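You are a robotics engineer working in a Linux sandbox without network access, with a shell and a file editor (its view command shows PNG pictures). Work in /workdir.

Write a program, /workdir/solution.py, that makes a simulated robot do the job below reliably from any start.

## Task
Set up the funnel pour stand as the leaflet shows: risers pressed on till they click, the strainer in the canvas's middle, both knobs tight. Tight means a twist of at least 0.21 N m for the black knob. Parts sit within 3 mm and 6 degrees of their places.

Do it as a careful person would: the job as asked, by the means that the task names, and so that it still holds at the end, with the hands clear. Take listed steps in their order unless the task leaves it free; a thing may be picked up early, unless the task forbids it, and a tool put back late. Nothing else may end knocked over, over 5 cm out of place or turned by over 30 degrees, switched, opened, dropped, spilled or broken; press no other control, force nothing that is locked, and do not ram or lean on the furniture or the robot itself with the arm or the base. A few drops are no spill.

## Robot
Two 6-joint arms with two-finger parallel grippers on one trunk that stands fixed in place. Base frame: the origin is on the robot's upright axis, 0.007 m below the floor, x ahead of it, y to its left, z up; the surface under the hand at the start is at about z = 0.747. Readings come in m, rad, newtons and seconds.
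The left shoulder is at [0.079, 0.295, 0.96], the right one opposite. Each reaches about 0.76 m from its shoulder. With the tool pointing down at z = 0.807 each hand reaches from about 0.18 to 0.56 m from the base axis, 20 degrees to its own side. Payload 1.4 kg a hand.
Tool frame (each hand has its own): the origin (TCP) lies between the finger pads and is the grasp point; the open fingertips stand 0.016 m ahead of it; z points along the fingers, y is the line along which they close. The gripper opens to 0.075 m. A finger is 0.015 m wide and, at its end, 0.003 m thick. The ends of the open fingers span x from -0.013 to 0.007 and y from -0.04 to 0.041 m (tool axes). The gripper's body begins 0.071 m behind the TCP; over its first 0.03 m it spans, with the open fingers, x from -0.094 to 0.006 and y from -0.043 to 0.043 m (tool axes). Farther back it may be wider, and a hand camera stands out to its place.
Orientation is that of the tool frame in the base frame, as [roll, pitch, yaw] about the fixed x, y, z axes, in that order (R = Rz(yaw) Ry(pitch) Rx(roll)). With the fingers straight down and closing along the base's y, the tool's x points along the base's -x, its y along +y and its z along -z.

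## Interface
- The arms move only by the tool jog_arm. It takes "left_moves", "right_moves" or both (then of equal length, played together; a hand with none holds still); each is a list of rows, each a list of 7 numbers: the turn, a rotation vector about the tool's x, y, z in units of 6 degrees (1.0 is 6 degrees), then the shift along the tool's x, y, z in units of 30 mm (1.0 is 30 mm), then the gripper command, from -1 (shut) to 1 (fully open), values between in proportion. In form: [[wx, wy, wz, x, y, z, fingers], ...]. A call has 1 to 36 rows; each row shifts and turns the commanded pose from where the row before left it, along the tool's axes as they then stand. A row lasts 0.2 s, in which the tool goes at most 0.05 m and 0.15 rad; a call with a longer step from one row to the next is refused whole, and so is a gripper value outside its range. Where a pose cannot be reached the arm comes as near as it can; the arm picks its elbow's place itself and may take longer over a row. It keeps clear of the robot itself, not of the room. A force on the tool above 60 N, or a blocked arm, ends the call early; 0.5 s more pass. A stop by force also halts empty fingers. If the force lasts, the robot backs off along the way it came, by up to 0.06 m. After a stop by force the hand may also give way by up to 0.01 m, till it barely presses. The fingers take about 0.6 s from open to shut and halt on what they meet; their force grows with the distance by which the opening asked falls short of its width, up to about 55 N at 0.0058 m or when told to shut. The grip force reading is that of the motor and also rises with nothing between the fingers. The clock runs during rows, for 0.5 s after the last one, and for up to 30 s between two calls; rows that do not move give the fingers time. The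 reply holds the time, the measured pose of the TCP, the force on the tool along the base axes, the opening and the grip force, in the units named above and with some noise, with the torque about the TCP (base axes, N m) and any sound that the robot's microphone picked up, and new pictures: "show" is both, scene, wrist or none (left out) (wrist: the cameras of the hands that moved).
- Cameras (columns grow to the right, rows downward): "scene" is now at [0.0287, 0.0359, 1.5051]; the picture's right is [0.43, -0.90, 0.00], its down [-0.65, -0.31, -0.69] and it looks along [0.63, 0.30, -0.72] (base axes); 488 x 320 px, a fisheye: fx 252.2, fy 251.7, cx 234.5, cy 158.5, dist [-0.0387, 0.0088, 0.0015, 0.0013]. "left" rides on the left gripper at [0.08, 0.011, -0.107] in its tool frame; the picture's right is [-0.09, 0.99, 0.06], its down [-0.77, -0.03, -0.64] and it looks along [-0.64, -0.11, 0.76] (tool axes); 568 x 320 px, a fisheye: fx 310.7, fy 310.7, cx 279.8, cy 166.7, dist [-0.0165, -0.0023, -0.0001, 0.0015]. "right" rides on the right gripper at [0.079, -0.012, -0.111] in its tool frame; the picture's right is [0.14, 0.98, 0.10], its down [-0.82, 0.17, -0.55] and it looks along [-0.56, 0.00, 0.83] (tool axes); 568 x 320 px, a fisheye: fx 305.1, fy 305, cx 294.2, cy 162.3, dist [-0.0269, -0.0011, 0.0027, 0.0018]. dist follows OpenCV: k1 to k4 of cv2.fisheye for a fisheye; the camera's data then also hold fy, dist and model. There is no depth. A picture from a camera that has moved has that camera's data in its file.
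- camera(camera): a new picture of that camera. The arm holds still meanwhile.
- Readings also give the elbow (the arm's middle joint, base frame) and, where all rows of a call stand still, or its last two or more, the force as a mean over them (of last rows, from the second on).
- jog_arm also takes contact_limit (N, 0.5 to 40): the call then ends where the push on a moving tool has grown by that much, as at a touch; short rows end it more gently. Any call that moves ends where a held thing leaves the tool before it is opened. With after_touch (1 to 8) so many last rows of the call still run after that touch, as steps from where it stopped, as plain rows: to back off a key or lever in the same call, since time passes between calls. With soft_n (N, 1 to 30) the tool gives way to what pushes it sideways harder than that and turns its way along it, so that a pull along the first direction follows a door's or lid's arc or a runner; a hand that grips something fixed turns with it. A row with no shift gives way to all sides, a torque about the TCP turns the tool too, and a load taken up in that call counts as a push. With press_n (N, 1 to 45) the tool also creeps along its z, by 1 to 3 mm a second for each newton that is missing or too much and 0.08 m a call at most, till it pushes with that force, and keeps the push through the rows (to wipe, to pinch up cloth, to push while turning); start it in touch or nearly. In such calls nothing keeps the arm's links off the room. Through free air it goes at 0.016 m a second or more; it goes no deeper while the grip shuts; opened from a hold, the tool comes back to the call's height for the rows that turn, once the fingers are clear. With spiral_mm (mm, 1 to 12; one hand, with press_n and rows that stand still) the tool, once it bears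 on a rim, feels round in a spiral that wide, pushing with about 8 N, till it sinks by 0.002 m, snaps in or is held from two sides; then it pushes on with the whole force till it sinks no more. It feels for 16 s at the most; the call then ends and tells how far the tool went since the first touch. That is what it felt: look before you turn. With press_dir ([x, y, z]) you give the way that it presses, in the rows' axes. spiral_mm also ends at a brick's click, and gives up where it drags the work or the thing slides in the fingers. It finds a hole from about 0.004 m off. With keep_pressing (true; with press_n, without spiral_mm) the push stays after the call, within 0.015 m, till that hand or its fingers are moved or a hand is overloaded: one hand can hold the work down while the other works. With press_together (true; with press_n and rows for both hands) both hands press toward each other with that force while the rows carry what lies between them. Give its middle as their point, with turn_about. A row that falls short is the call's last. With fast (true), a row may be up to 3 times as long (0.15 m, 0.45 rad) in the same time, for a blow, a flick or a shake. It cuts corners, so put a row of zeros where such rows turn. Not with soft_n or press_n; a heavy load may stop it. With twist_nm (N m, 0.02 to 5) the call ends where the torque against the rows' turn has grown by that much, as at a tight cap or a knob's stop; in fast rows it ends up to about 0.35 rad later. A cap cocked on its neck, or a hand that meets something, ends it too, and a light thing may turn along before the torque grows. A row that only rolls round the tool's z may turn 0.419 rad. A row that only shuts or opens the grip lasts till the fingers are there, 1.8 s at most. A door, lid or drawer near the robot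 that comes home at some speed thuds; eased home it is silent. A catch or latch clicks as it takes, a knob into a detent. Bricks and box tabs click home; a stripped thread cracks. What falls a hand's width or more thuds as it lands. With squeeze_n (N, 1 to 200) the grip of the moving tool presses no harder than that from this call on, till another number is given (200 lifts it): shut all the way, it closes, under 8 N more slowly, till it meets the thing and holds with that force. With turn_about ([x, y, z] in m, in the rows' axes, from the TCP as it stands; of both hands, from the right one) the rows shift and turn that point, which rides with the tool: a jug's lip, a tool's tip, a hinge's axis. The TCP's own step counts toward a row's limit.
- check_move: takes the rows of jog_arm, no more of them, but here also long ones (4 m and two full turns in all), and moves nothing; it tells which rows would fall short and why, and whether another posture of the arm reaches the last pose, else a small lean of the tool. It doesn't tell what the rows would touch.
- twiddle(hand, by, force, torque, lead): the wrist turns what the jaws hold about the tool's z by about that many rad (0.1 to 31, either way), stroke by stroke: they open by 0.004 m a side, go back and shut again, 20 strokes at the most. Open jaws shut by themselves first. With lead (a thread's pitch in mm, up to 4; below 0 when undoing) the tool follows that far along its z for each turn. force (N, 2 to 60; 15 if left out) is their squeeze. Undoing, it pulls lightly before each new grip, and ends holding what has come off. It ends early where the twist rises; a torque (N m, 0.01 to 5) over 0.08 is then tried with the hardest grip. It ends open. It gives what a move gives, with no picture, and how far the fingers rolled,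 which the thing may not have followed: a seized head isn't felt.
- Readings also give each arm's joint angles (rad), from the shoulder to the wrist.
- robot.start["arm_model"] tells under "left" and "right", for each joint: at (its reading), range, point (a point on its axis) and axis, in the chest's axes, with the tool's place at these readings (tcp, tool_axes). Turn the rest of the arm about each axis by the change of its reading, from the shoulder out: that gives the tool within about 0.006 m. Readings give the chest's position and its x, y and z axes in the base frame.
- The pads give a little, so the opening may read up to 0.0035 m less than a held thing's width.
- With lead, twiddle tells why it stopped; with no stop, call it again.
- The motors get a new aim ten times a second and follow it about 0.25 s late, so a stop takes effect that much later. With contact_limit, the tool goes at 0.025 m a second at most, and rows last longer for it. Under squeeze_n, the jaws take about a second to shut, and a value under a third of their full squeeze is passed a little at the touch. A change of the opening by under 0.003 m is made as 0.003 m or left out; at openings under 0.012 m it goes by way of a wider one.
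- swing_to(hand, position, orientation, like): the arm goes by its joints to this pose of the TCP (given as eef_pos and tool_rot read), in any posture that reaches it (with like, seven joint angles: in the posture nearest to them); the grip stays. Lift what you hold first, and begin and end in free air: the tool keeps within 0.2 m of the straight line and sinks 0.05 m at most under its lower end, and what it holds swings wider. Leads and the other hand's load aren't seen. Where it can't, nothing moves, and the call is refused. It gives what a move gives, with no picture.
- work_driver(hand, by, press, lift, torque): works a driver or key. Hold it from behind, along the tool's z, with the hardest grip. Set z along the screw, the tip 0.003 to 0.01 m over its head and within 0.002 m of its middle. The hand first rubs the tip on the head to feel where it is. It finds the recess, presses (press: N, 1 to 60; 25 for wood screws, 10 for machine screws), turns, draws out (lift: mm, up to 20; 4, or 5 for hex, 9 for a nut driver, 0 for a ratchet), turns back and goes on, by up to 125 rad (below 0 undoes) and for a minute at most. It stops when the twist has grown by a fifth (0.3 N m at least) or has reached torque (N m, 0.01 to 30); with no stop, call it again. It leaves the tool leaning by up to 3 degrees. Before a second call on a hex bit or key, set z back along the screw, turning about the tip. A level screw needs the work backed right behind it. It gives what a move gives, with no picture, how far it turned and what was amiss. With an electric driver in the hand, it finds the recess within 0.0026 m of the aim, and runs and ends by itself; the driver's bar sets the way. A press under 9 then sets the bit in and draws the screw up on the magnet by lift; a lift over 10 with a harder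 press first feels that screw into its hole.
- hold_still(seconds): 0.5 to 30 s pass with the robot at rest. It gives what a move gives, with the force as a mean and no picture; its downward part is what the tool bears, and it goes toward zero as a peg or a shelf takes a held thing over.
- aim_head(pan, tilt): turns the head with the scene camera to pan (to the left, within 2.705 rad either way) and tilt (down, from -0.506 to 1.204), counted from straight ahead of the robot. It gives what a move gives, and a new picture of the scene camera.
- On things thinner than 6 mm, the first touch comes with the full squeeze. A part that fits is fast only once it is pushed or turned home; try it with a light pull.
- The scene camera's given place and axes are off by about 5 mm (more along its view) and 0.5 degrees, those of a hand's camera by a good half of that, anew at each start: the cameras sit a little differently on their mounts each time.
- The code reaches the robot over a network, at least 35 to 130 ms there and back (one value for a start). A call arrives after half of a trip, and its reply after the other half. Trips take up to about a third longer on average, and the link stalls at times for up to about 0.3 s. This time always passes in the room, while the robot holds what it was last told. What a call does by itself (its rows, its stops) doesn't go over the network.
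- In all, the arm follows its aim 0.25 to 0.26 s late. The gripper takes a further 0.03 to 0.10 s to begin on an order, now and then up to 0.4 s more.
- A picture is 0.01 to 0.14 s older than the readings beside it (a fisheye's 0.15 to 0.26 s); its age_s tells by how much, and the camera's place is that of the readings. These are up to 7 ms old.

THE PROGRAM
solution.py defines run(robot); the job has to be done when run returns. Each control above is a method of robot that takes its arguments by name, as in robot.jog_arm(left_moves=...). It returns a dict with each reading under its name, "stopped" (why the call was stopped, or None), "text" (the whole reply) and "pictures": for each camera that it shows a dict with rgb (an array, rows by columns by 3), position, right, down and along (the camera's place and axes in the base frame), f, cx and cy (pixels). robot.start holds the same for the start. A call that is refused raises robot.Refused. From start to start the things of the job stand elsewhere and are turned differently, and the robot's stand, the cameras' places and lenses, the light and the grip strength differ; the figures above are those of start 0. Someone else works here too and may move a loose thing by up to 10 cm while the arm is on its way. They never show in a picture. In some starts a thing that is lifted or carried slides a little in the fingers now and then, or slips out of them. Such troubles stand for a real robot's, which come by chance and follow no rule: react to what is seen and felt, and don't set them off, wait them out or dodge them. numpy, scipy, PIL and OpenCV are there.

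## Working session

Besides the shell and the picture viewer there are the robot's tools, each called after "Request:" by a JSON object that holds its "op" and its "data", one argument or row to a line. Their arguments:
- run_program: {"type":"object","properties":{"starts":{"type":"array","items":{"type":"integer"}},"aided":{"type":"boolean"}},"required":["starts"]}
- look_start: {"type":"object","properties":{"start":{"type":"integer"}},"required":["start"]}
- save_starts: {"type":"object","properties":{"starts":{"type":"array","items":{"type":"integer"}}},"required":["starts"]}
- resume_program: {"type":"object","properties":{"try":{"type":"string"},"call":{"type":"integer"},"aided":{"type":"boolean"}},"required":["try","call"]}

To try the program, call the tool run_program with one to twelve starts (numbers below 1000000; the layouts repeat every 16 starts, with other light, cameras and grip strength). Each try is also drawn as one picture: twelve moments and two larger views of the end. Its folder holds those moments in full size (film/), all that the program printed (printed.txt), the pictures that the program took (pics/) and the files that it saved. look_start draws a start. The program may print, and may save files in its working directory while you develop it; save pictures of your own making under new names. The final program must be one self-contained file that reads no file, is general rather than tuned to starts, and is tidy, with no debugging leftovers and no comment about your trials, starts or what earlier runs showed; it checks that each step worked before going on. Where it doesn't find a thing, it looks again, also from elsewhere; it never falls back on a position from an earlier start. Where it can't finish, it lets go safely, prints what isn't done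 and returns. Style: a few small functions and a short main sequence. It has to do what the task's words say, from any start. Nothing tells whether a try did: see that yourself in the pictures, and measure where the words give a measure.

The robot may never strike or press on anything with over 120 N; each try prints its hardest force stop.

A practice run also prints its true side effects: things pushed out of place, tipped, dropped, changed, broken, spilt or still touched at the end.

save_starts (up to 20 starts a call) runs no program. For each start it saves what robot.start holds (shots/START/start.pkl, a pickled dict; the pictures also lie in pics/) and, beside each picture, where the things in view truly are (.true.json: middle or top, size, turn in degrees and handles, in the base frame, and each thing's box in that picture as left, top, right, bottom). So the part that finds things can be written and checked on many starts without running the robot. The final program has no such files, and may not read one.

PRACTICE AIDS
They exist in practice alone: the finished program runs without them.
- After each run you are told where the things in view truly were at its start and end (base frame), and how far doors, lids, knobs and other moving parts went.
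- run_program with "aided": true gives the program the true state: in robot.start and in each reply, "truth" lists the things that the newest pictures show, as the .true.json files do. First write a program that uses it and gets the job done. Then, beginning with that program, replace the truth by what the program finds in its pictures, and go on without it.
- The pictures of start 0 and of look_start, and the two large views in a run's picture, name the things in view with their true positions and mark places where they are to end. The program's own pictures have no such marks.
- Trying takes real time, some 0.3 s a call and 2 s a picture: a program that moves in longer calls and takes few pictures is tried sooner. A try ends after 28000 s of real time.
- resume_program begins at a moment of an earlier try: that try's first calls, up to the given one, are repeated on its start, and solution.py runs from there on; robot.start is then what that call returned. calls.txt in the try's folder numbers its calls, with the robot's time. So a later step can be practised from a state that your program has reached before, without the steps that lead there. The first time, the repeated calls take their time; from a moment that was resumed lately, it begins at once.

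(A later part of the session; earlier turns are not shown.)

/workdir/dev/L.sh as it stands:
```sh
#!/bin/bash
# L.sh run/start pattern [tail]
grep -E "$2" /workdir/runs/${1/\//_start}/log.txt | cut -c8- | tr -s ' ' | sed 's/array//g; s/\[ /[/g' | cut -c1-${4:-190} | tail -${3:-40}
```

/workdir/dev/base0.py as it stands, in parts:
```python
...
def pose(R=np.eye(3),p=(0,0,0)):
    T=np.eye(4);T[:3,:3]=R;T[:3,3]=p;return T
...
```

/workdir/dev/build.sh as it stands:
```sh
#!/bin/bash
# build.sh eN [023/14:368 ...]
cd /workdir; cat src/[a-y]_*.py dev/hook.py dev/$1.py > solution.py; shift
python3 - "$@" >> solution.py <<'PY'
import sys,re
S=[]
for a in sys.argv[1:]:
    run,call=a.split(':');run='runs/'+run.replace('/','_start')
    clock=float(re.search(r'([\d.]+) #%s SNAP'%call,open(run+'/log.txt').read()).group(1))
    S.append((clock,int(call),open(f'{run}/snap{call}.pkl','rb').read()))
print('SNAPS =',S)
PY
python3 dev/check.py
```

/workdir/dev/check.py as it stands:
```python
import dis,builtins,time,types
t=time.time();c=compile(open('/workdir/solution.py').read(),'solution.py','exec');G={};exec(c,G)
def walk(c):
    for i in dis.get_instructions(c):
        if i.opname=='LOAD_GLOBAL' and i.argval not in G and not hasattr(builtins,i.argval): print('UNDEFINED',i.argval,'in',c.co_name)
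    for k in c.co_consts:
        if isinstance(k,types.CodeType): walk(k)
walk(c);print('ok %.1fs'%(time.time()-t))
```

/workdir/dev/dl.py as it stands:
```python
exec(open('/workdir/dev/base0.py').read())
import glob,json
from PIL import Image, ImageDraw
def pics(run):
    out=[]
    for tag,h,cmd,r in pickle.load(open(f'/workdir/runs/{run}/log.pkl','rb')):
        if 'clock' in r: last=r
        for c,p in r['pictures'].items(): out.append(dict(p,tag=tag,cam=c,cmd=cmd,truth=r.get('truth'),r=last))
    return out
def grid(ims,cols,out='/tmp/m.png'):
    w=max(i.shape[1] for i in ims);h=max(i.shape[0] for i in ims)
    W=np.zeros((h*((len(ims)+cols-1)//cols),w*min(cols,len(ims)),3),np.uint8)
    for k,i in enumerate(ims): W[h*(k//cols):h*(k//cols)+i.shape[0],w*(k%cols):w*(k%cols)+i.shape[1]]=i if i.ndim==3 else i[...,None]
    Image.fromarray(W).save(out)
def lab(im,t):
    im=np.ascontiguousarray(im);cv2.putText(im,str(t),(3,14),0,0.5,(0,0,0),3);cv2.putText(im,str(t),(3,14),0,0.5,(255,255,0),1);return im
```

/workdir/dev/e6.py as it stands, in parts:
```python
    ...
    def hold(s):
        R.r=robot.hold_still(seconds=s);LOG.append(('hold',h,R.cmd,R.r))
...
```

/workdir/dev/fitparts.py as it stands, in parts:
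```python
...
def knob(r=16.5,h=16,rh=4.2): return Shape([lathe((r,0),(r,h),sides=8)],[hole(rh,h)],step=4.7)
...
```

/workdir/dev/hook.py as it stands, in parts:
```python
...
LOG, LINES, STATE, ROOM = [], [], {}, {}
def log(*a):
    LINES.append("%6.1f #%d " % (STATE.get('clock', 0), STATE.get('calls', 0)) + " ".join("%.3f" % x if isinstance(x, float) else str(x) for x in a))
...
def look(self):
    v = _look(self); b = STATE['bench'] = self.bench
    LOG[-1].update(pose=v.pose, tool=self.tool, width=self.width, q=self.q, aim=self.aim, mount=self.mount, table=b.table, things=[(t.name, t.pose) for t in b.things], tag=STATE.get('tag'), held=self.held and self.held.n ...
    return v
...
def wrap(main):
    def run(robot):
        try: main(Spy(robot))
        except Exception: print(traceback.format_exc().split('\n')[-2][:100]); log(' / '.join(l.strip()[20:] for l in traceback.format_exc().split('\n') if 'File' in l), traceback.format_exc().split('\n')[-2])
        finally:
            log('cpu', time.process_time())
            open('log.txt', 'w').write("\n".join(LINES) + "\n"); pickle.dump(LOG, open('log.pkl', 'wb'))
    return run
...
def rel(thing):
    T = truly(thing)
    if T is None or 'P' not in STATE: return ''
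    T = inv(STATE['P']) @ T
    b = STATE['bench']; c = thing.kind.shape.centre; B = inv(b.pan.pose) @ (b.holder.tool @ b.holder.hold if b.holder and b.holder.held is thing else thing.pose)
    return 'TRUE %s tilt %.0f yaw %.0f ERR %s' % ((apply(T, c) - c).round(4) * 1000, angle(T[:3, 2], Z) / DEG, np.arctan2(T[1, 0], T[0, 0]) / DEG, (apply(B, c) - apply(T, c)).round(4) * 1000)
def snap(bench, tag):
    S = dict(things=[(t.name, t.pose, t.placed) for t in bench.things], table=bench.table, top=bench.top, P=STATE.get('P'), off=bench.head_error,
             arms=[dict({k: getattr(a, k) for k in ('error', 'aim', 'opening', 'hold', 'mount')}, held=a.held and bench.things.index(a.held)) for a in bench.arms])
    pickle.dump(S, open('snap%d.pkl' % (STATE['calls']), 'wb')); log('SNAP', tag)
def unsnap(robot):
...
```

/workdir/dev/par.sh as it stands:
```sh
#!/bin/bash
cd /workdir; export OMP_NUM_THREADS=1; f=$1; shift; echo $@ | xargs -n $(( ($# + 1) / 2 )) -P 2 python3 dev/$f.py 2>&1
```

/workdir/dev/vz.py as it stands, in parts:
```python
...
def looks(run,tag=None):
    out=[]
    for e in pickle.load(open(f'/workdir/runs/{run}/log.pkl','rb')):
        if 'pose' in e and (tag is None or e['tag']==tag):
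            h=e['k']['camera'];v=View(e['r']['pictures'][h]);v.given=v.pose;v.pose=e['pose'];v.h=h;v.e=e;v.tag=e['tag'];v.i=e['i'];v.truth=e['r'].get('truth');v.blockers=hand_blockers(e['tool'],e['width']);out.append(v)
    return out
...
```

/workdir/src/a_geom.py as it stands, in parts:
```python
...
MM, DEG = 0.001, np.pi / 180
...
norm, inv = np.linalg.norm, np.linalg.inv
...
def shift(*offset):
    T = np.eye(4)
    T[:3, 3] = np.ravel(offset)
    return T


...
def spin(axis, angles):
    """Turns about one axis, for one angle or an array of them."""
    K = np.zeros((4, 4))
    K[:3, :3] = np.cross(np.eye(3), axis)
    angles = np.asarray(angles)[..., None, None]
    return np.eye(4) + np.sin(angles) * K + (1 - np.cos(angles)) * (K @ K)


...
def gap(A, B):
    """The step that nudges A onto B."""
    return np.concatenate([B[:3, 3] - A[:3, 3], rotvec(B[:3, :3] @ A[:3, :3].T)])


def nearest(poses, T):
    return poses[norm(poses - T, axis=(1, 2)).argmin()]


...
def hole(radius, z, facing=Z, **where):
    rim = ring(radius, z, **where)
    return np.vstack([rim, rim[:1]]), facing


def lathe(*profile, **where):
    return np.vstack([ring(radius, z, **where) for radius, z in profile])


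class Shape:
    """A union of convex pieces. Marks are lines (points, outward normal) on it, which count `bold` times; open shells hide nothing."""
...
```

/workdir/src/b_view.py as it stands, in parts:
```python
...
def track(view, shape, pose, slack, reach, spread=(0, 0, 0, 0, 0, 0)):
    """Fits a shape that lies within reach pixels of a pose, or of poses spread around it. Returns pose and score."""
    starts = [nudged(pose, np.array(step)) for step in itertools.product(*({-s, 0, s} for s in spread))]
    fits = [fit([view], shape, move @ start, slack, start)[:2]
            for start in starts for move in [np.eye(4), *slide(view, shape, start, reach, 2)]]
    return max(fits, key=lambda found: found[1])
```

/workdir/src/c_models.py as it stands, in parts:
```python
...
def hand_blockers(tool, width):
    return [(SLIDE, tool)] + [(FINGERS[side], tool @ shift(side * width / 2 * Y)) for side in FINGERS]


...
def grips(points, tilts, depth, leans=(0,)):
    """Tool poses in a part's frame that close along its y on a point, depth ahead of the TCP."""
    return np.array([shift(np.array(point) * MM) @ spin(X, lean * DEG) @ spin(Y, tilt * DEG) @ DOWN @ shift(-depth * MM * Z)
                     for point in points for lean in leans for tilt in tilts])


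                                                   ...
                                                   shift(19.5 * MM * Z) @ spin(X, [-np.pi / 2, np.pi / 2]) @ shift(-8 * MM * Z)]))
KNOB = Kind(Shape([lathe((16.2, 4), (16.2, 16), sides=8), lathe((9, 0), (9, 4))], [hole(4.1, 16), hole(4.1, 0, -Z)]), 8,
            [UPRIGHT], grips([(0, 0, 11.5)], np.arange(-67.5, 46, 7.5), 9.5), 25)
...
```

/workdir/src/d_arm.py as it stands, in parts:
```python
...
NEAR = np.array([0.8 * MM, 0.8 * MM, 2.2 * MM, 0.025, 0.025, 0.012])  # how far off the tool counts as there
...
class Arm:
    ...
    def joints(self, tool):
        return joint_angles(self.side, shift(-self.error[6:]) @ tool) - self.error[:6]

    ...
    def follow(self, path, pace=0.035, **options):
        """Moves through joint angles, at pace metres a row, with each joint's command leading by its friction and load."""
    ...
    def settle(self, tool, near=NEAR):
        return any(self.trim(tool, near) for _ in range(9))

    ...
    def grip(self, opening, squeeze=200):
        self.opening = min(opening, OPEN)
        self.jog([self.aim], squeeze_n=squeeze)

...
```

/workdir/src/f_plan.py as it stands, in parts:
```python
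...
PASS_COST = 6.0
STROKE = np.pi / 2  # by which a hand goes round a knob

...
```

Request:
{"op": "resume_program", "data": {
  "try": "043_start8",
  "call": 325,
  "aided": true
}}

```text
start 8: the program ran to its end; ended at 853 s after 117 calls; force stops 0; side effects: rig nut0 is still touched; picture: runs/044_start8/film.png
truly, at the start (base frame, m): drip pan middle [0.538, -0.104, 0.761], turned -88.0 degrees; primed canvas middle [0.577, 0.169, 0.789], turned 61.0 degrees; pink strainer middle [0.262, -0.434, 0.757], turned -8.0 degrees; square post middle [0.345, 0.198, 0.754], turned 72.0 degrees; square post middle [0.454, 0.172, 0.754], turned 44.0 degrees; oak bridge middle [0.36, -0.025, 0.763], turned 90.0 degrees; purple funnel middle [0.635, -0.41, 0.777], turned -163.0 degrees; white funnel middle [0.329, -0.442, 0.777], turned -25.0 degrees; teal funnel middle [0.433, -0.563, 0.777], turned 68.0 degrees; yellow riser middle [0.463, -0.305, 0.759], turned -171.0 degrees; yellow riser middle [0.317, -0.326, 0.759], turned -103.0 degrees; yellow riser middle [0.297, -0.228, 0.759], turned -160.0 degrees; yellow riser middle [0.38, -0.499, 0.759], turned -92.0 degrees; black knob middle [0.267, -0.532, 0.752], turned -85.0 degrees; black knob middle [0.615, -0.476, 0.752], turned -141.0 degrees; wooden trestle middle [0.367, -0.044, 0.751], turned -88.0 degrees
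truly, at the end (base frame, m): drip pan middle [0.538, -0.104, 0.761], turned -88.0 degrees; primed canvas middle [0.579, 0.168, 0.789], turned 60.0 degrees; pink strainer middle [0.262, -0.434, 0.757], turned -8.0 degrees; square post middle [0.542, -0.228, 0.823], turned 91.0 degrees; square post middle [0.534, 0.021, 0.823], turned -88.0 degrees; oak bridge middle [0.538, -0.104, 0.882], turned -88.0 degrees; purple funnel middle [0.635, -0.41, 0.777], turned -163.0 degrees; white funnel middle [0.329, -0.442, 0.777], turned -25.0 degrees; teal funnel middle [0.433, -0.563, 0.777], turned 68.0 degrees; yellow riser middle [0.463, -0.305, 0.759], turned -171.0 degrees; yellow riser middle [0.317, -0.326, 0.759], turned -103.0 degrees; yellow riser middle [0.297, -0.228, 0.759], turned -160.0 degrees; yellow riser middle [0.38, -0.499, 0.759], turned -92.0 degrees; black knob middle [0.542, -0.228, 0.895], turned 21.0 degrees; black knob middle [0.615, -0.476, 0.752], turned -141.0 degrees; funnel stand middle [0.541, -0.402, 0.762], turned -111.0 degrees
truly, parts that move: white box right lid wing turns from 90 (shut) to 0 (open) degrees: 0 at the start, 0 to 0 on the way, 0 at the end
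```

```bash
cd /workdir && dev/L.sh 044/8 "^.{7}#[0-9]+ [a-z]|>" 70 200 | sed 's/ERR \[[^]]*\]//'
```

```text
#332 stroke 0 hand -90.4 TRUE [119. -2.2 146. ] tilt 3 yaw 114  0.120 29.600 6.600 [24.4 -3.7 17.5] [538. -104.] -88
#338 stroke 1 hand -90.6 TRUE [118. -2.1 146. ] tilt 3 yaw 24  0.130 29.800 6.300 [18.1 -2.7 12.1] [538. -104.] -88
#346 stroke 2 hand -90.5 TRUE [121. -3.2 145. ] tilt 2 yaw -30  0.090 30.200 7.100 [15.1 -11. 17.4] [538. -104.] -88
#357 stroke 3 hand -90.4 TRUE [119. -1.2 145. ] tilt 3 yaw -86  0.150 31.500 7.400 [16.4 0.1 14.1] [538. -104.] -88
#363 stroke 4 hand -90.3 TRUE [121. -2.2 145. ] tilt 2 yaw -176  0.090 31.400 10.300 [26.9 -16.5 21. ] [538. -104.] -88
#374 stroke 5 hand -90.5 TRUE [120. -3.2 145. ] tilt 3 yaw 95  0.090 31.400 6.400 [30.2 -14.2 17.2] [538. -104.] -88
#383 stroke 6 hand -14.9 TRUE [125.1 -0.4 144. ] tilt 0 yaw 81  0.120 31.400 5.900 [15.6 3.5 19. ] [538. -104.] -88
#384 stroke 6 hand -30.6 TRUE [124. -2.3 144. ] tilt 1 yaw 65  0.160 31.400 5.800 [18. -7.5 19.5] [538. -104.] -88
#385 stroke 6 hand -45.5 TRUE [123. -2.3 144. ] tilt 1 yaw 50  0.130 31.400 5.400 [42. -19.5 22.8] [538. -104.] -88
#386 stroke 6 hand -60.7 TRUE [120.9 -6.2 145. ] tilt 3 yaw 36  0.100 31.400 5.900 [32.2 -17.3 20.9] [538. -104.] -88
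#387 stroke 6 hand -75.6 TRUE [118.9 -6.2 145. ] tilt 4 yaw 21  0.120 31.400 5.700 [23. -17.1 20. ] [538. -104.] -88
#388 stroke 6 hand -90.6 TRUE [117.9 -4.1 144. ] tilt 4 yaw 6  0.120 31.400 5.500 [16.2 -20.3 17.9] [538. -104.] -88
#393 stroke 7 hand -15.0 TRUE [126. -1.4 144. ] tilt 1 yaw -9  0.130 31.400 5.900 [15.5 -1.4 18.5] [538. -104.] -88
#394 stroke 7 hand -30.7 TRUE [125. -2.4 144. ] tilt 1 yaw -24  0.160 31.400 5.700 [12.6 -15. 16.8] [538. -104.] -88
#395 stroke 7 hand -45.5 TRUE [124. -3.3 144. ] tilt 2 yaw -39  0.090 31.400 6.000 [32. -18.4 20.8] [538. -104.] -88
#396 stroke 7 hand -60.6 TRUE [120.9 -6.2 144. ] tilt 3 yaw -54  0.110 31.400 5.800 [31.4 -20.2 20.5] [538. -104.] -88
#397 stroke 7 hand -75.8 TRUE [119.9 -5.2 144. ] tilt 3 yaw -69  0.140 31.400 6.000 [24.7 -18.3 18.9] [538. -104.] -88
#398 stroke 7 hand -90.5 TRUE [119.9 -4.2 144. ] tilt 3 yaw -77  0.150 30.200 5.000 [15.8 -30.3 23.5] [538. -104.] -88
#407 stroke 8 hand -14.8 TRUE [123. -1.3 144. ] tilt 1 yaw -52  0.140 31.400 5.400 [16.5 -0.3 18.1] [538. -104.] -88
#408 stroke 8 hand -30.3 TRUE [123. -2.3 144. ] tilt 1 yaw -68  0.100 31.400 5.400 [15.5 -3.6 21.7] [538. -104.] -88
#409 stroke 8 hand -45.6 TRUE [122. -2.3 144. ] tilt 1 yaw -83  0.110 31.400 5.400 [36.8 -10.1 21. ] [538. -104.] -88
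#410 stroke 8 hand -60.7 TRUE [119.9 -5.2 147. ] tilt 3 yaw -98  0.100 31.400 5.700 [36.6 -14.6 17.5] [538. -104.] -88
#411 stroke 8 hand -75.5 TRUE [118.9 -4.2 148. ] tilt 3 yaw -113  0.140 31.400 5.500 [23.7 -10.8 18.3] [538. -104.] -88
#412 stroke 8 hand -90.3 TRUE [119. -1.2 148. ] tilt 3 yaw -127  0.100 31.200 5.400 [18.3 -18.3 23. ] [538. -104.] -88
#425 stroke 9 hand -15.1 TRUE [124. -1.3 144. ] tilt 0 yaw -99  0.100 31.400 6.600 [14.2 -2.4 14.3] [538. -104.] -88
#426 stroke 9 hand -30.5 TRUE [124. -1.3 144. ] tilt 1 yaw -115  0.090 31.400 5.800 [9.6 -11.7 14.9] [538. -104.] -88
#427 stroke 9 hand -45.4 TRUE [123. -1.3 144. ] tilt 1 yaw -129  0.100 31.200 5.400 [28.9 -15.4 19.7] [538. -104.] -88
#428 stroke 9 hand -60.8 TRUE [122. -2.3 144. ] tilt 1 yaw -145  0.150 31.200 5.400 [26.7 -22. 19.3] [538. -104.] -88
#429 stroke 9 hand -75.9 TRUE [122.1 -0.3 144. ] tilt 1 yaw -160  0.150 31.200 5.400 [22.4 -32.3 17.1] [538. -104.] -88
#430 stroke 9 hand -90.5 TRUE [122.1 -0.3 143. ] tilt 1 yaw -174  0.140 31.200 5.600 [31.6 -35.7 21.6] [538. -104.] -88
#431 > jog_arm right hand out of reach, approached as far as the arm can: row 1 (row 1: the arm can't take that pose from this posture; short by 0.0 m and 0.07 rad)
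#436 stroke 10 hand -14.8 TRUE [124. -2.3 143. ] tilt 1 yaw 172  0.130 31.400 7.100 [-23.2 11.7 18.6] [538. -104.] -88
#437 stroke 10 hand -30.2 TRUE [123. -3.3 144. ] tilt 2 yaw 157  0.160 31.400 7.300 [-19.7 9. 21.8] [538. -104.] -88
#438 stroke 10 hand -45.4 TRUE [123. -3.3 144. ] tilt 2 yaw 143  0.180 31.200 6.800 [12.4 -9.9 26.6] [538. -104.] -88
#439 stroke 10 hand -60.6 TRUE [122. -3.3 147. ] tilt 2 yaw 128  0.130 31.200 6.700 [-1.1 -15. 28.5] [538. -104.] -88
#440 stroke 10 hand -75.6 TRUE [122. -3.3 147. ] tilt 2 yaw 115  0.190 31.200 6.500 [-3.2 -27.5 32. ] [538. -104.] -88
#441 stroke 10 hand -91.0 TRUE [122. -2.3 147. ] tilt 1 yaw 109  0.180 29.500 6.500 [6.4 -40.5 30. ] [538. -104.] -88
#442 cpu 1.683
```

```bash
cd /workdir && cat > dev/e19.py <<'E'
def main(robot):
    bench = unsnap(robot); pan = bench.pan; arm = bench.holder; knob = arm.held
    arm.hold = nearest(inv(KNOB.grips), arm.hold); log(arm.hold[:3, 3] * 1000)
    arm.grip(0.06); arm.held = None; knob.pose = arm.tool @ arm.hold
    view = arm.look(); flat = shift(knob.pose[:3, 3]) @ spin(Z, np.arctan2(knob.pose[1, 0], knob.pose[0, 0]))
    start, score = track(view, KNOB.shape, flat, [.01, .01, .0003, .01, .01, .2], 16, (0, 0, 0, 0, 0, .26))
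    log(score, gap(flat, start) * 1000)
    way = arm.joints(start @ spin(Z, -np.linspace(0, STROKE, 31)) @ inv(arm.hold))
    for k in range(2):
        arm.settle(start @ inv(arm.hold), NEAR * [1.5, 1.5, 1, 2, 2, 3])
        arm.grip(0, 30); snap(bench, 'shut')
        for q in way[1:]:
            arm.follow([q])
            P = STATE['P']
            log("stroke", k, "hand %.1f" % (gap(start, arm.tool @ arm.hold)[5] / DEG), rel(knob), arm.reply[arm.name + "_moment"][2], arm.width * 1000, arm.reply[arm.name + "_gripper_force"], ((arm.aim - arm.q) * 1000)[3:], P[:2, 3] * 1000, round(np.arctan2(P[1, 0], P[0, 0]) / DEG))
            if abs(np.arctan2(P[1, 0], P[0, 0]) / DEG + 88) > 8: return
        arm.grip(0.06); arm.follow(way[-2::-3])
run = wrap(main)
E
sed -i 's/lathe((16.2, 4), (16.2, 16), sides=8), lathe((9, 0), (9, 4))/lathe((15.9, 4.5), (15.9, 16), sides=8), lathe((10, 0), (10, 4.5))/' src/c_models.py
grep SNAP runs/044_start8/log.txt | tail -1; dev/build.sh e19 044/8:435
```

```text
 841.0 #435 SNAP shut
ok 0.6s
```

Request:
{"op": "resume_program", "data": {
  "try": "044_start8",
  "call": 435,
  "aided": true
}}

```text
start 8: the program ran to its end; ended at 946 s after 72 calls; force stops 0; side effects: none; picture: runs/045_start8/film.png
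truly, at the start (base frame, m): drip pan middle [0.538, -0.104, 0.761], turned -88.0 degrees; primed canvas middle [0.577, 0.169, 0.789], turned 61.0 degrees; pink strainer middle [0.262, -0.434, 0.757], turned -8.0 degrees; square post middle [0.345, 0.198, 0.754], turned 72.0 degrees; square post middle [0.454, 0.172, 0.754], turned 44.0 degrees; oak bridge middle [0.36, -0.025, 0.763], turned 90.0 degrees; purple funnel middle [0.635, -0.41, 0.777], turned -163.0 degrees; white funnel middle [0.329, -0.442, 0.777], turned -25.0 degrees; teal funnel middle [0.433, -0.563, 0.777], turned 68.0 degrees; yellow riser middle [0.463, -0.305, 0.759], turned -171.0 degrees; yellow riser middle [0.317, -0.326, 0.759], turned -103.0 degrees; yellow riser middle [0.297, -0.228, 0.759], turned -160.0 degrees; yellow riser middle [0.38, -0.499, 0.759], turned -92.0 degrees; black knob middle [0.267, -0.532, 0.752], turned -85.0 degrees; black knob middle [0.615, -0.476, 0.752], turned -141.0 degrees; wooden trestle middle [0.367, -0.044, 0.751], turned -88.0 degrees
truly, at the end (base frame, m): drip pan middle [0.539, -0.103, 0.761], turned -90.0 degrees; primed canvas middle [0.579, 0.168, 0.789], turned 60.0 degrees; square post middle [0.538, -0.228, 0.823], turned 88.0 degrees; square post middle [0.539, 0.023, 0.823], turned -90.0 degrees; oak bridge middle [0.538, -0.103, 0.882], turned -90.0 degrees; purple funnel middle [0.635, -0.41, 0.777], turned -163.0 degrees; yellow riser middle [0.463, -0.305, 0.759], turned -171.0 degrees; yellow riser middle [0.317, -0.326, 0.759], turned -103.0 degrees; yellow riser middle [0.297, -0.228, 0.759], turned -160.0 degrees; black knob middle [0.538, -0.228, 0.895], turned -47.0 degrees; black knob middle [0.615, -0.476, 0.752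], turned -141.0 degrees; funnel stand middle [0.541, -0.402, 0.762], turned -111.0 degrees; leaflet middle [0.824, -0.21, 0.877], turned -98.0 degrees; wooden trestle middle [0.367, -0.044, 0.751], turned -88.0 degrees; wooden rest middle [0.583, 0.17, 0.769], turned -101.0 degrees; white box right lid wing middle [0.422, 0.805, 0.745], turned to 0.0 degrees (shut 90.0, open 0.0)
truly, parts that move: white box right lid wing turns from 90 (shut) to 0 (open) degrees: 0 at the start, 0 to 0 on the way, 0 at the end
```

```bash
cd /workdir && dev/L.sh 045/8 "^.{7}#[0-9]+ [a-z0-9]|>" 70 200 | sed 's/ERR \[[^]]*\]//'
```

```text
#439 0.531 [1.4 -3.1 -0.2 -2. 3.4 -172.7]
#442 stroke 0 hand -2.6 TRUE [126.1 0.6 143. ] tilt 1 yaw -175  0.100 29.600 28.200 [-16.2 19.2 21.8] [538. -104.] -88
#443 stroke 0 hand -6.1 TRUE [126.1 0.6 143. ] tilt 0 yaw -179  0.130 29.600 28.600 [-14.7 20.2 21. ] [538. -104.] -88
#444 stroke 0 hand -9.2 TRUE [125.1 0.6 143. ] tilt 0 yaw 178  0.090 29.600 28.100 [-19.3 15.1 16.5] [538. -104.] -88
#445 stroke 0 hand -11.8 TRUE [125.1 0.6 143. ] tilt 0 yaw 176  0.120 29.600 28.000 [-21.3 16. 20.7] [538. -104.] -88
#446 stroke 0 hand -14.9 TRUE [126.1 0.6 143. ] tilt 0 yaw 173  0.120 29.600 28.600 [-20.4 18.4 23.3] [538. -104.] -88
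#447 stroke 0 hand -18.3 TRUE [125.1 0.6 143. ] tilt 0 yaw 169  0.110 29.600 28.100 [-24.4 17.1 18.3] [538. -104.] -88
#448 stroke 0 hand -21.1 TRUE [125.1 -0.4 143. ] tilt 0 yaw 166  0.140 29.600 28.200 [-21.8 14.5 16.3] [538. -104.] -88
#449 stroke 0 hand -23.9 TRUE [125.1 0.6 143. ] tilt 0 yaw 164  0.150 29.600 28.300 [-19.5 13.4 17.9] [538. -104.] -88
#450 stroke 0 hand -26.8 TRUE [125.1 0.6 143. ] tilt 0 yaw 161  0.160 29.600 28.100 [-18.4 16.1 21.1] [538. -104.] -88
#451 stroke 0 hand -30.1 TRUE [126.1 0.6 143. ] tilt 0 yaw 157  0.100 29.600 27.800 [-22.9 19.9 19.4] [538. -104.] -88
#452 stroke 0 hand -33.2 TRUE [125.1 0.6 143. ] tilt 0 yaw 154  0.120 29.600 28.400 [-28.5 21.4 15.5] [538. -104.] -88
#453 stroke 0 hand -35.9 TRUE [125.1 -0.4 143. ] tilt 0 yaw 152  0.120 29.600 27.800 [-24.8 19.6 16.5] [538. -104.] -88
#454 stroke 0 hand -38.8 TRUE [125.1 0.6 143. ] tilt 0 yaw 149  0.130 29.600 28.100 [15.9 21.6 18.4] [538. -104.] -88
#455 stroke 0 hand -42.1 TRUE [126.1 0.6 143. ] tilt 1 yaw 146  0.110 29.600 28.000 [10.1 26.1 17.3] [538. -104.] -88
#456 stroke 0 hand -45.1 TRUE [125.1 0.6 143. ] tilt 0 yaw 143  0.110 29.600 27.700 [7. 28.7 15.3] [538. -104.] -88
#457 stroke 0 hand -47.8 TRUE [125.1 0.6 143. ] tilt 0 yaw 140  0.120 29.600 28.300 [9.9 29. 16.3] [538. -104.] -88
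#458 stroke 0 hand -50.9 TRUE [125.1 0.6 143. ] tilt 0 yaw 137  0.150 29.600 27.700 [17.7 31.8 16.1] [538. -104.] -88
#459 stroke 0 hand -54.0 TRUE [125.1 0.6 143. ] tilt 0 yaw 134  0.150 29.600 28.700 [15.4 34.5 14.1] [538. -104.] -88
#460 stroke 0 hand -56.8 TRUE [125.1 0.6 143. ] tilt 1 yaw 131  0.140 29.600 27.300 [8.4 41.1 16.4] [538. -104.] -88
#461 stroke 0 hand -60.0 TRUE [125.1 0.6 143. ] tilt 0 yaw 128  0.150 29.600 27.700 [11.2 44.9 14.9] [538. -104.] -88
#462 stroke 0 hand -62.9 TRUE [125.1 0.6 143. ] tilt 0 yaw 125  0.140 29.600 28.400 [4.8 47.8 14.5] [538. -104.] -88
#463 stroke 0 hand -65.8 TRUE [125.1 0.6 143. ] tilt 0 yaw 122  0.140 29.600 27.700 [14.3 50.3 15.8] [538. -104.] -88
#464 stroke 0 hand -69.1 TRUE [125.1 0.6 143. ] tilt 0 yaw 119  0.150 29.500 28.700 [21. 48.8 12.3] [538. -104.] -88
#465 stroke 0 hand -71.7 TRUE [125.1 0.6 143. ] tilt 0 yaw 116  0.160 29.500 27.400 [23.1 50.5 16.6] [538. -104.] -88
#466 stroke 0 hand -74.9 TRUE [125.1 0.6 143. ] tilt 0 yaw 113  0.160 29.500 27.900 [21.9 52. 17.4] [538. -104.] -88
#467 stroke 0 hand -78.1 TRUE [125.1 0.6 143. ] tilt 0 yaw 110  0.140 29.500 27.800 [18.7 51.6 14.6] [538. -104.] -88
#468 stroke 0 hand -80.7 TRUE [125.1 0.6 143. ] tilt 0 yaw 107  0.150 29.500 27.700 [18.7 52. 18.3] [538. -104.] -88
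#469 stroke 0 hand -83.8 TRUE [125.1 0.6 143. ] tilt 0 yaw 104  0.170 29.500 28.200 [17. 51. 18.2] [538. -104.] -88
#470 stroke 0 hand -86.6 TRUE [125.1 0.6 143. ] tilt 0 yaw 101  0.160 29.500 28.000 [14.3 51.3 19.9] [538. -104.] -88
#471 stroke 0 hand -89.6 TRUE [125.1 0.6 143. ] tilt 0 yaw 98  0.200 29.500 27.500 [17.4 52.7 24.6] [538. -104.] -88
#476 stroke 1 hand -2.1 TRUE [125.1 -0.4 143. ] tilt 0 yaw 96  0.250 29.500 25.800 [-22.1 22. 27.7] [538. -104.] -88
#477 stroke 1 hand -5.9 TRUE [125.1 -0.4 143. ] tilt 0 yaw 94  0.270 29.300 28.500 [-28.7 27.6 31. ] [538. -104.] -88
#478 stroke 1 hand -8.9 TRUE [125.1 -0.4 143. ] tilt 0 yaw 91  0.340 29.300 28.500 [-25. 32.9 33.9] [538. -104.] -88
#479 stroke 1 hand -12.0 TRUE [125.1 -0.4 143. ] tilt 0 yaw 88  0.390 29.300 28.500 [-30.6 33.7 33.7] [538. -104.] -88
#480 stroke 1 hand -14.4 TRUE [125.1 -0.4 143. ] tilt 0 yaw 86  0.410 29.100 27.800 [-40.7 36.6 43.7] [538. -104.] -88
#481 stroke 1 hand -17.7 TRUE [125.1 -0.4 143. ] tilt 0 yaw 83  0.510 29.100 28.100 [-52.3 34.8 47.7] [538. -104.] -88
#482 stroke 1 hand -20.5 TRUE [125.1 -0.4 143. ] tilt 0 yaw 80  0.530 29.100 27.300 [-47.5 36.9 54.6] [538. -104.] -88
#483 stroke 1 hand -23.3 TRUE [125.1 -0.4 143. ] tilt 0 yaw 77  0.630 29.100 27.500 [-47.8 41.2 57.1] [538. -104.] -88
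#484 stroke 1 hand -26.1 TRUE [125.1 0.6 143. ] tilt 0 yaw 75  0.610 29.100 27.400 [-49.3 43.5 60.7] [538. -104.] -88
#485 stroke 1 hand -28.5 TRUE [125.1 0.6 143. ] tilt 0 yaw 73  0.690 29.100 27.100 [-55.3 50.6 71.8] [538. -104.] -88
#486 stroke 1 hand -31.6 TRUE [125.1 0.6 143. ] tilt 0 yaw 71  0.740 29.100 27.000 [-55.9 47.9 69.1] [538. -104.] -88
#487 stroke 1 hand -34.0 TRUE [125.1 0.6 143. ] tilt 0 yaw 68  0.750 29.100 27.000 [-50.5 52.2 79.4] [538. -104.] -88
#488 stroke 1 hand -36.8 TRUE [125.1 0.6 143. ] tilt 0 yaw 66  0.810 29.100 27.000 [-46.6 51.6 81.9] [538. -104.] -88
#489 stroke 1 hand -39.5 TRUE [125.1 0.6 143. ] tilt 0 yaw 64  0.960 29.100 27.300 [7.9 55.7 89.8] [538. -104.] -88
#490 stroke 1 hand -42.2 TRUE [125.1 -0.4 143. ] tilt 0 yaw 61  0.910 29.100 27.000 [11.7 57.7 95.4] [538. -104.] -88
#491 stroke 1 hand -44.8 TRUE [125.1 -0.4 143. ] tilt 0 yaw 59  0.960 29.100 26.400 [10.8 58.7 100.1] [538. -104.] -88
#492 stroke 1 hand -47.8 TRUE [125.1 -0.4 143. ] tilt 0 yaw 56  1.010 29.100 27.200 [13.2 57.2 99.7] [538. -104.] -88
#493 stroke 1 hand -50.5 TRUE [126. 0.8 143. ] tilt 0 yaw 55  1.090 29.100 27.900 [5. 60.6 105.1] [538. -103.] -89
#494 stroke 1 hand -53.3 TRUE [126. 0.8 143. ] tilt 0 yaw 53  1.120 29.300 28.100 [10.1 59.7 109. ] [538. -103.] -89
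#495 stroke 1 hand -56.2 TRUE [125. 2. 143.] tilt 0 yaw 52  1.070 29.500 29.600 [2.6 56.8 106.8] [538. -103.] -90
#496 stroke 1 hand -59.6 TRUE [125. -0. 143.] tilt 0 yaw 50  1.000 29.600 30.700 [-5.2 61.2 100.3] [539. -103.] -90
#497 stroke 1 hand -62.8 TRUE [125. -0. 143.] tilt 0 yaw 49  0.950 29.800 32.600 [4. 66. 98.7] [539. -103.] -90
#498 stroke 1 hand -65.7 TRUE [125. -1. 143.] tilt 0 yaw 48  1.020 30.200 34.400 [7.2 69.2 101.1] [539. -103.] -90
#499 stroke 1 hand -69.7 TRUE [125. -1. 143.] tilt 0 yaw 47  0.800 30.600 30.300 [-3.7 55.1 84.9] [539. -103.] -90
#500 stroke 1 hand -71.9 TRUE [125. -1. 143.] tilt 0 yaw 46  0.930 30.800 31.500 [13.5 57.5 97.6] [539. -103.] -90
#501 stroke 1 hand -74.9 TRUE [125. -1. 143.] tilt 0 yaw 45  0.980 31.000 32.400 [14.6 58.4 100.2] [539. -103.] -90
#502 stroke 1 hand -78.2 TRUE [125. -1. 143.] tilt 0 yaw 44  0.920 31.000 32.900 [15.4 57.8 98.5] [539. -103.] -90
#503 stroke 1 hand -81.3 TRUE [125. -1. 143.] tilt 0 yaw 43  0.990 31.200 33.300 [17.2 55.4 96. ] [539. -103.] -90
#504 stroke 1 hand -84.6 TRUE [125. -0. 143.] tilt 0 yaw 43  0.910 31.200 33.500 [8.6 53. 90.4] [539. -103.] -90
#505 stroke 1 hand -87.8 TRUE [125. -1. 143.] tilt 0 yaw 42  0.850 31.200 33.000 [15.4 50. 87.5] [539. -103.] -90
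#507 cpu 1.083
```

```bash
cd /workdir && cat > /tmp/k.py <<'E'
exec(open('/workdir/dev/vz.py').read())
np.set_printoptions(precision=1,suppress=True,linewidth=200)
D=[]
for run,calls,g,miss in [('041_start8',(205,207,211),6,(-.8,-.4)),('042_start0',(213,215,217),5,(-1.1,-1.3))]:
    for v in looks(run):
        if v.i in calls:
            v.pose=v.e['mount'];v.blockers=hand_blockers(np.eye(4),v.e['width']);D.append((v,shift(miss[0]*MM,0,miss[1]*MM)@inv(KNOB.grips[g])))
for R,lo,b in itertools.product((15.7,16),(4,5,6),(9,10.5,12)):
    S=Shape([lathe((R, lo), (R, 16), sides=8), lathe((b, 0), (b, lo))], [hole(4.1, 16)])
    o=[]
    for v,h in D:
        p,s=track(v,S,h,[.01,.001,.01,.015,.02,.015],10);o.append((s*100,*gap(h,p)[[0,2,4]]*1000))
    o=np.array(o);print(R,lo,b,o[:3].mean(0),o[3:].mean(0))
E
python3 /tmp/k.py
```

```text
15.7 4 9 [57.3 -2.4  2.5 -6.4] [ 58.7  -2.6   3.1 -18.5]
15.7 4 10.5 [57.1 -2.6  2.8 -8.3] [ 53.6  -3.4   4.  -21.5]
15.7 4 12 [ 55.   -3.    3.3 -10.9] [ 48.9  -2.5   3.  -18.7]
15.7 5 9 [58.9  0.  -0.6  1.9] [ 56.7  -0.7   0.8 -19.2]
15.7 5 10.5 [56.3 -0.1 -0.3  0.9] [ 51.    0.4  -0.6 -13.1]
15.7 5 12 [51.5 -0.3 -0.2 -0.5] [ 49.9   0.5  -0.7 -12.3]
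15.7 6 9 [55.6  2.3 -3.3  7.6] [49.   3.  -3.8 -6.2]
15.7 6 10.5 [51.7  1.9 -2.9  5. ] [47.7  3.1 -4.  -5.5]
15.7 6 12 [48.1  2.3 -3.4  7.9] [44.8  3.5 -4.4 -3.8]
16 4 9 [58.3 -3.5  4.1 -7.1] [ 58.9  -3.2   3.9 -17.1]
16 4 10.5 [58.4 -3.8  4.5 -9.2] [ 56.4  -4.3   5.4 -23.4]
16 4 12 [56.6 -3.9  4.6 -9.5] [ 50.7  -3.5   4.4 -20.3]
16 5 9 [60.2 -1.1  1.   1.4] [ 57.8  -1.3   1.6 -16.8]
16 5 10.5 [58.1 -1.1  1.   1.3] [ 52.8  -0.5   0.6 -11.5]
16 5 12 [53.  -1.5  1.6 -2.1] [50.4 -0.1  0.1 -9.8]
16 6 9 [57.5  1.4 -2.2 10.1] [49.9  2.1 -2.6 -3.9]
16 6 10.5 [54.3  1.1 -1.8  8. ] [49.3  2.6 -3.3 -1. ]
16 6 12 [50.4  1.4 -2.1  9.9] [47.5  2.5 -3.1 -1.1]
```

```bash
cd /workdir && sed -i 's/lathe((15.9, 4.5), (15.9, 16), sides=8), lathe((10, 0), (10, 4.5))/lathe((15.8, 5), (15.8, 16), sides=8), lathe((9, 0), (9, 5))/' src/c_models.py && sed -i 's/^STROKE = np.pi \/ 2/STROKE = np.pi \/ 4/' src/f_plan.py && dev/par.sh sim 0 1 2 3 4 5 6 7 8 9 10 11 12 13 14 15 | sort -n; python3 dev/why.py post 2 4 6 7 9 10 12
```

```text
0: ri:R9L0/0 ri:R14R8L0/0 ri:R10L0/0 ri:R8L0/0 ca:L29/55 st:R2/53 po:L4/65 po:L5/65 br:L2/30 kn:L1/23 kn:L0/15 pu:L4/53 wh:L1/30 te:L1/37 23s
1: ri:R14R0/0 ri:R14L8L0/0 ri:R10R0/0 ri:R23L8L0/0 ca:R25/61 st:R0/0 po:L3/55 po:L14/60 br:R1/38 kn:R0/8 kn:R2/38 pu:R1/30 wh:R0/23 te:R0/15 36s
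2: ri:R23L13/38 ri:R26R18/38 ri:R10L2/8 ri:FAIL[ 0.7  -0.21] ca:L25/60 st:R1/45 po:L4/65 po:FAIL[0.54 0.31] br:L5/46 kn:R8L2/38 kn:R5/38 pu:R2/45 wh:R7/53 te:L2/45 12s
3: ri:R9L0/0 ri:R9R0/0 ri:R14R8R1/8 ri:R17R8R0/0 ca:R27/55 st:R0/15 po:FAIL[0.33 0.34] po:L3/55 br:R1/30 kn:R2/0 kn:R3/45 pu:R1/38 wh:L4/37 te:R0/23 31s
4: ri:R18L9/30 ri:R15R6/23 ri:R9L1/8 ri:R14R8R0/0 ca:L23/65 st:R1/30 po:L3/55 po:L3/55 br:L2/39 kn:R8L1/30 kn:R1/23 pu:R1/30 wh:R2/38 te:R4/45 21s
5: ri:R9L1/8 ri:R12L0/0 ri:R15R8R0/0 ri:R19R8R0/0 ca:L25/61 st:R0/23 po:R4/45 po:L9L2/70 br:R1/38 kn:R1/15 kn:L2/15 pu:R2/38 wh:L1/38 te:R0/23 31s
6: ri:R14R8L0/0 ri:L12L0/0 ri:R8L0/0 ri:R15L8L0/0 ca:L28/55 st:L0/0 po:L5/65 po:L6/60 br:L3/37 kn:L2/30 kn:R7L0/0 pu:L1/30 wh:L0/15 te:L0/15 32s
7: ri:R18R8/30 ri:R19R10/30 ri:R8R0/0 ri:FAIL[ 0.69 -0.26] ca:L24/65 st:R1/30 po:R11R3/55 po:L3/55 br:L1/45 kn:R1/30 kn:FAIL[ 0.76 -0.43] pu:R1/38 wh:R3/60 te:R1/38 8s
8: ri:R12R3/15 ri:R20R14R7/23 ri:R12R0/0 ri:R14R8R0/0 ca:L25/61 st:R0/23 po:R4/45 po:L4/50 br:R1/39 kn:R1/23 kn:R2/38 pu:R1/30 wh:R1/30 te:R1/30 25s
9: ri:R28R22R13/38 ri:R23L11/30 ri:R18R11R4/15 ri:R26R15R7/23 ca:L24/65 st:R1/38 po:L9/65 po:L3/55 br:L1/30 kn:R2/45 kn:R5/53 pu:R2/45 wh:R2/45 te:R2/45 30s
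10: ri:R24L13/38 ri:R19L7/23 ri:R13R4/15 ri:R17R8L0/0 ca:R24/65 st:R1/38 po:L4/65 po:L3/65 br:L1/38 kn:R8R2/45 kn:FAIL[ 0.78 -0.25] pu:R2/53 wh:R2/53 te:R2/45 26s
11: ri:R14R8L0/0 ri:R8L0/0 ri:R14R8R0/0 ri:R10L0/0 ca:L27/56 st:R1/30 po:L5/65 po:L2/65 br:R1/38 kn:R0/15 kn:L0/8 pu:R2/45 wh:R1/30 te:R0/23 28s
12: ri:R14R6/23 ri:R22R10/30 ri:R8R0/0 ri:R22R10R2/8 ca:L25/61 st:FAIL[ 0.72 -0.34] po:R3/50 po:L6/70 br:R1/31 kn:R1/23 kn:R5/45 pu:R1/38 wh:R1/38 te:R1/30 14s
13: ri:R8L0/0 ri:R9R1/8 ri:R8L0/0 ri:R14R8R0/0 ca:R25/61 st:R0/15 po:L4/70 po:R6/55 br:R1/38 kn:L1/23 kn:R0/0 pu:R0/15 wh:R1/30 te:R1/38 21s
14: ri:R11L0/0 ri:R14R8R0/0 ri:R8L0/0 ri:R15R8R0/0 ca:R26/65 st:R0/15 po:L3/50 po:L4/65 br:R1/38 kn:R7L1/23 kn:R0/15 pu:R1/30 wh:R1/30 te:L1/30 28s
15: ri:R8L0/0 ri:R11L1/8 ri:R8L0/0 ri:R14R8R0/0 ca:R25/60 st:R4/38 po:L4/65 po:L6/65 br:R1/38 kn:R0/15 kn:R6L0/8 pu:R2/45 wh:R1/38 te:R1/30 20s
2 take ['r n=129/96 cost 1 room 3 ball 24 table/trunk z[ 0.05  0.34 -0.94]', 'l n=111/102 cost 0 room 5 ball 24 table/trunk z[ 0.01  0.09 -1.  ]'] put ['r n=15/14 cost 3 room 30 ball 17 table/trunk z[ 0.97 -0.03 -0.26]', 'l n=44/40 cost 0 room 30 ball 17 table/trunk z[ 0.91 -0.03 -0.42]']
2 take ['r n=12/12 cost inf room -49 ball 15 table/trunk z[ 0.86  0.52 -0.  ]', 'l n=134/115 cost inf room -1 ball 24 support z[-0. -0. -1.]'] put ['r n=104/90 cost 0 room 30 ball 17 table/trunk z[ 0.03  0.77 -0.64]', 'l n=42/40 cost 1 room 30 ball 17 table/trunk z[ 0.82 -0.03 -0.57]']
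4 take ['r n=157/111 cost 1 room 2 ball 24 table/trunk z[ 0.23  0.45 -0.87]', 'l n=141/127 cost 0 room 5 ball 24 table/trunk z[ 0.04  0.08 -1.  ]'] put ['r n=51/48 cost 1 room 30 ball 17 table/trunk z[ 0.9  -0.11 -0.42]', 'l n=110/62 cost 0 room 30 ball 17 table/trunk z[ 0.  0. -1.]']
4 take ['r n=28/28 cost inf room -28 ball 22 table/trunk z[ 0.31  0.85 -0.42]', 'l n=137/127 cost 0 room 5 ball 24 table/trunk z[ 0.03  0.08 -1.  ]'] put ['r n=164/150 cost 0 room 30 ball 17 table/trunk z[ 0.08  0.64 -0.77]', 'l n=49/45 cost 1 room 30 ball 17 table/trunk z[ 0.81 -0.1  -0.57]']
6 take ['r n=23/23 cost inf room -49 ball 10 table/trunk z[ 0.02  1.   -0.  ]', 'l n=150/134 cost 0 room 5 ball 24 table/trunk z[-0.05  0.07 -1.  ]'] put ['r n=38/36 cost 1 room 30 ball 17 table/trunk z[ 0.87  0.26 -0.42]', 'l n=103/97 cost 0 room 30 ball 17 table/trunk z[ 0.17 -0.55 -0.82]']
6 take ['l n=137/123 cost 0 room 5 ball 24 table/trunk z[ 0.02 -0.08 -1.  ]'] put ['l n=190/170 cost 0 room 30 ball 17 table/trunk z[ 0.21 -0.68 -0.71]']
7 take ['r n=137/97 cost 1 room 3 ball 24 table/trunk z[-0.02  0.42 -0.91]', 'l n=90/85 cost 0 room 5 ball 24 table/trunk z[ 0.   -0.09 -1.  ]'] put ['r n=44/41 cost 0 room 30 ball 17 table/trunk z[ 0.8   0.16 -0.57]', 'l n=15/14 cost inf room -10 ball 22 strainer z[ 0.18 -0.92 -0.34]']
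7 take ['r n=106/106 cost inf room -8 ball 23 drip pan z[ 0.25  0.72 -0.64]', 'l n=138/116 cost 0 room 5 ball 24 table/trunk z[ 0.03  0.08 -1.  ]'] put ['r n=80/71 cost 0 room 30 ball 17 table/trunk z[-0.13  0.69 -0.71]', 'l n=94/88 cost 0 room 30 ball 17 table/trunk z[ 0.17 -0.89 -0.42]']
9 take ['r n=98/98 cost inf room -18 ball 22 drip pan z[ 0.05  0.86 -0.5 ]', 'l n=123/116 cost 0 room 5 ball 24 table/trunk z[ 0.    0.09 -1.  ]'] put ['r n=41/38 cost 0 room 30 ball 17 table/trunk z[ 0.83  0.24 -0.5 ]', 'l n=43/40 cost 1 room 30 ball 17 table/trunk z[ 0.9   0.26 -0.34]']
9 take ['r n=133/133 cost inf room -18 ball 22 drip pan z[-0.24  0.83 -0.5 ]', 'l n=99/90 cost 0 room 5 ball 24 table/trunk z[-0.02  0.08 -1.  ]'] put ['r n=39/37 cost 1 room 30 ball 17 table/trunk z[ 0.79  0.23 -0.57]', 'l n=138/132 cost 0 room 30 ball 17 table/trunk z[ 0.25 -0.87 -0.42]']
10 take ['r n=161/112 cost 1 room 2 ball 24 table/trunk z[ 0.02  0.5  -0.87]', 'l n=151/135 cost 0 room 5 ball 24 table/trunk z[ 0.    0.09 -1.  ]'] put ['r n=42/38 cost 0 room 30 ball 17 table/trunk z[ 0.88  0.2  -0.42]', 'l n=46/44 cost 1 room 30 ball 17 table/trunk z[ 0.88  0.2  -0.42]']
10 take ['r n=118/118 cost 11 room 1 ball 22 bridge z[ 0.15  0.69 -0.71]', 'l n=138/125 cost 0 room 5 ball 24 table/trunk z[ 0.02  0.09 -1.  ]'] put ['r n=35/33 cost 1 room 30 ball 17 table/trunk z[ 0.8   0.18 -0.57]', 'l n=151/141 cost 0 room 30 ball 17 table/trunk z[ 0.16 -0.69 -0.71]']
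12 take ['r n=152/106 cost 1 room 3 ball 24 table/trunk z[ 0.04  0.42 -0.91]', 'l n=111/104 cost 0 room 5 ball 24 table/trunk z[-0.01 -0.09 -1.  ]'] put ['r n=134/91 cost 0 room 30 ball 17 table/trunk z[ 0.   -0.26 -0.97]', 'l n=24/22 cost 3 room 30 ball 17 table/trunk z[ 0.97  0.   -0.26]']
12 take ['r n=139/132 cost inf room -10 ball 22 drip pan z[-0.1   0.81 -0.57]', 'l n=95/88 cost 0 room 5 ball 24 table/trunk z[ 0.01 -0.09 -1.  ]'] put ['r n=62/57 cost 1 room 30 ball 17 table/trunk z[ 0.82  0.   -0.57]', 'l n=120/103 cost 0 room 30 ball 17 table/trunk z[ 0.   -0.71 -0.71]']
```

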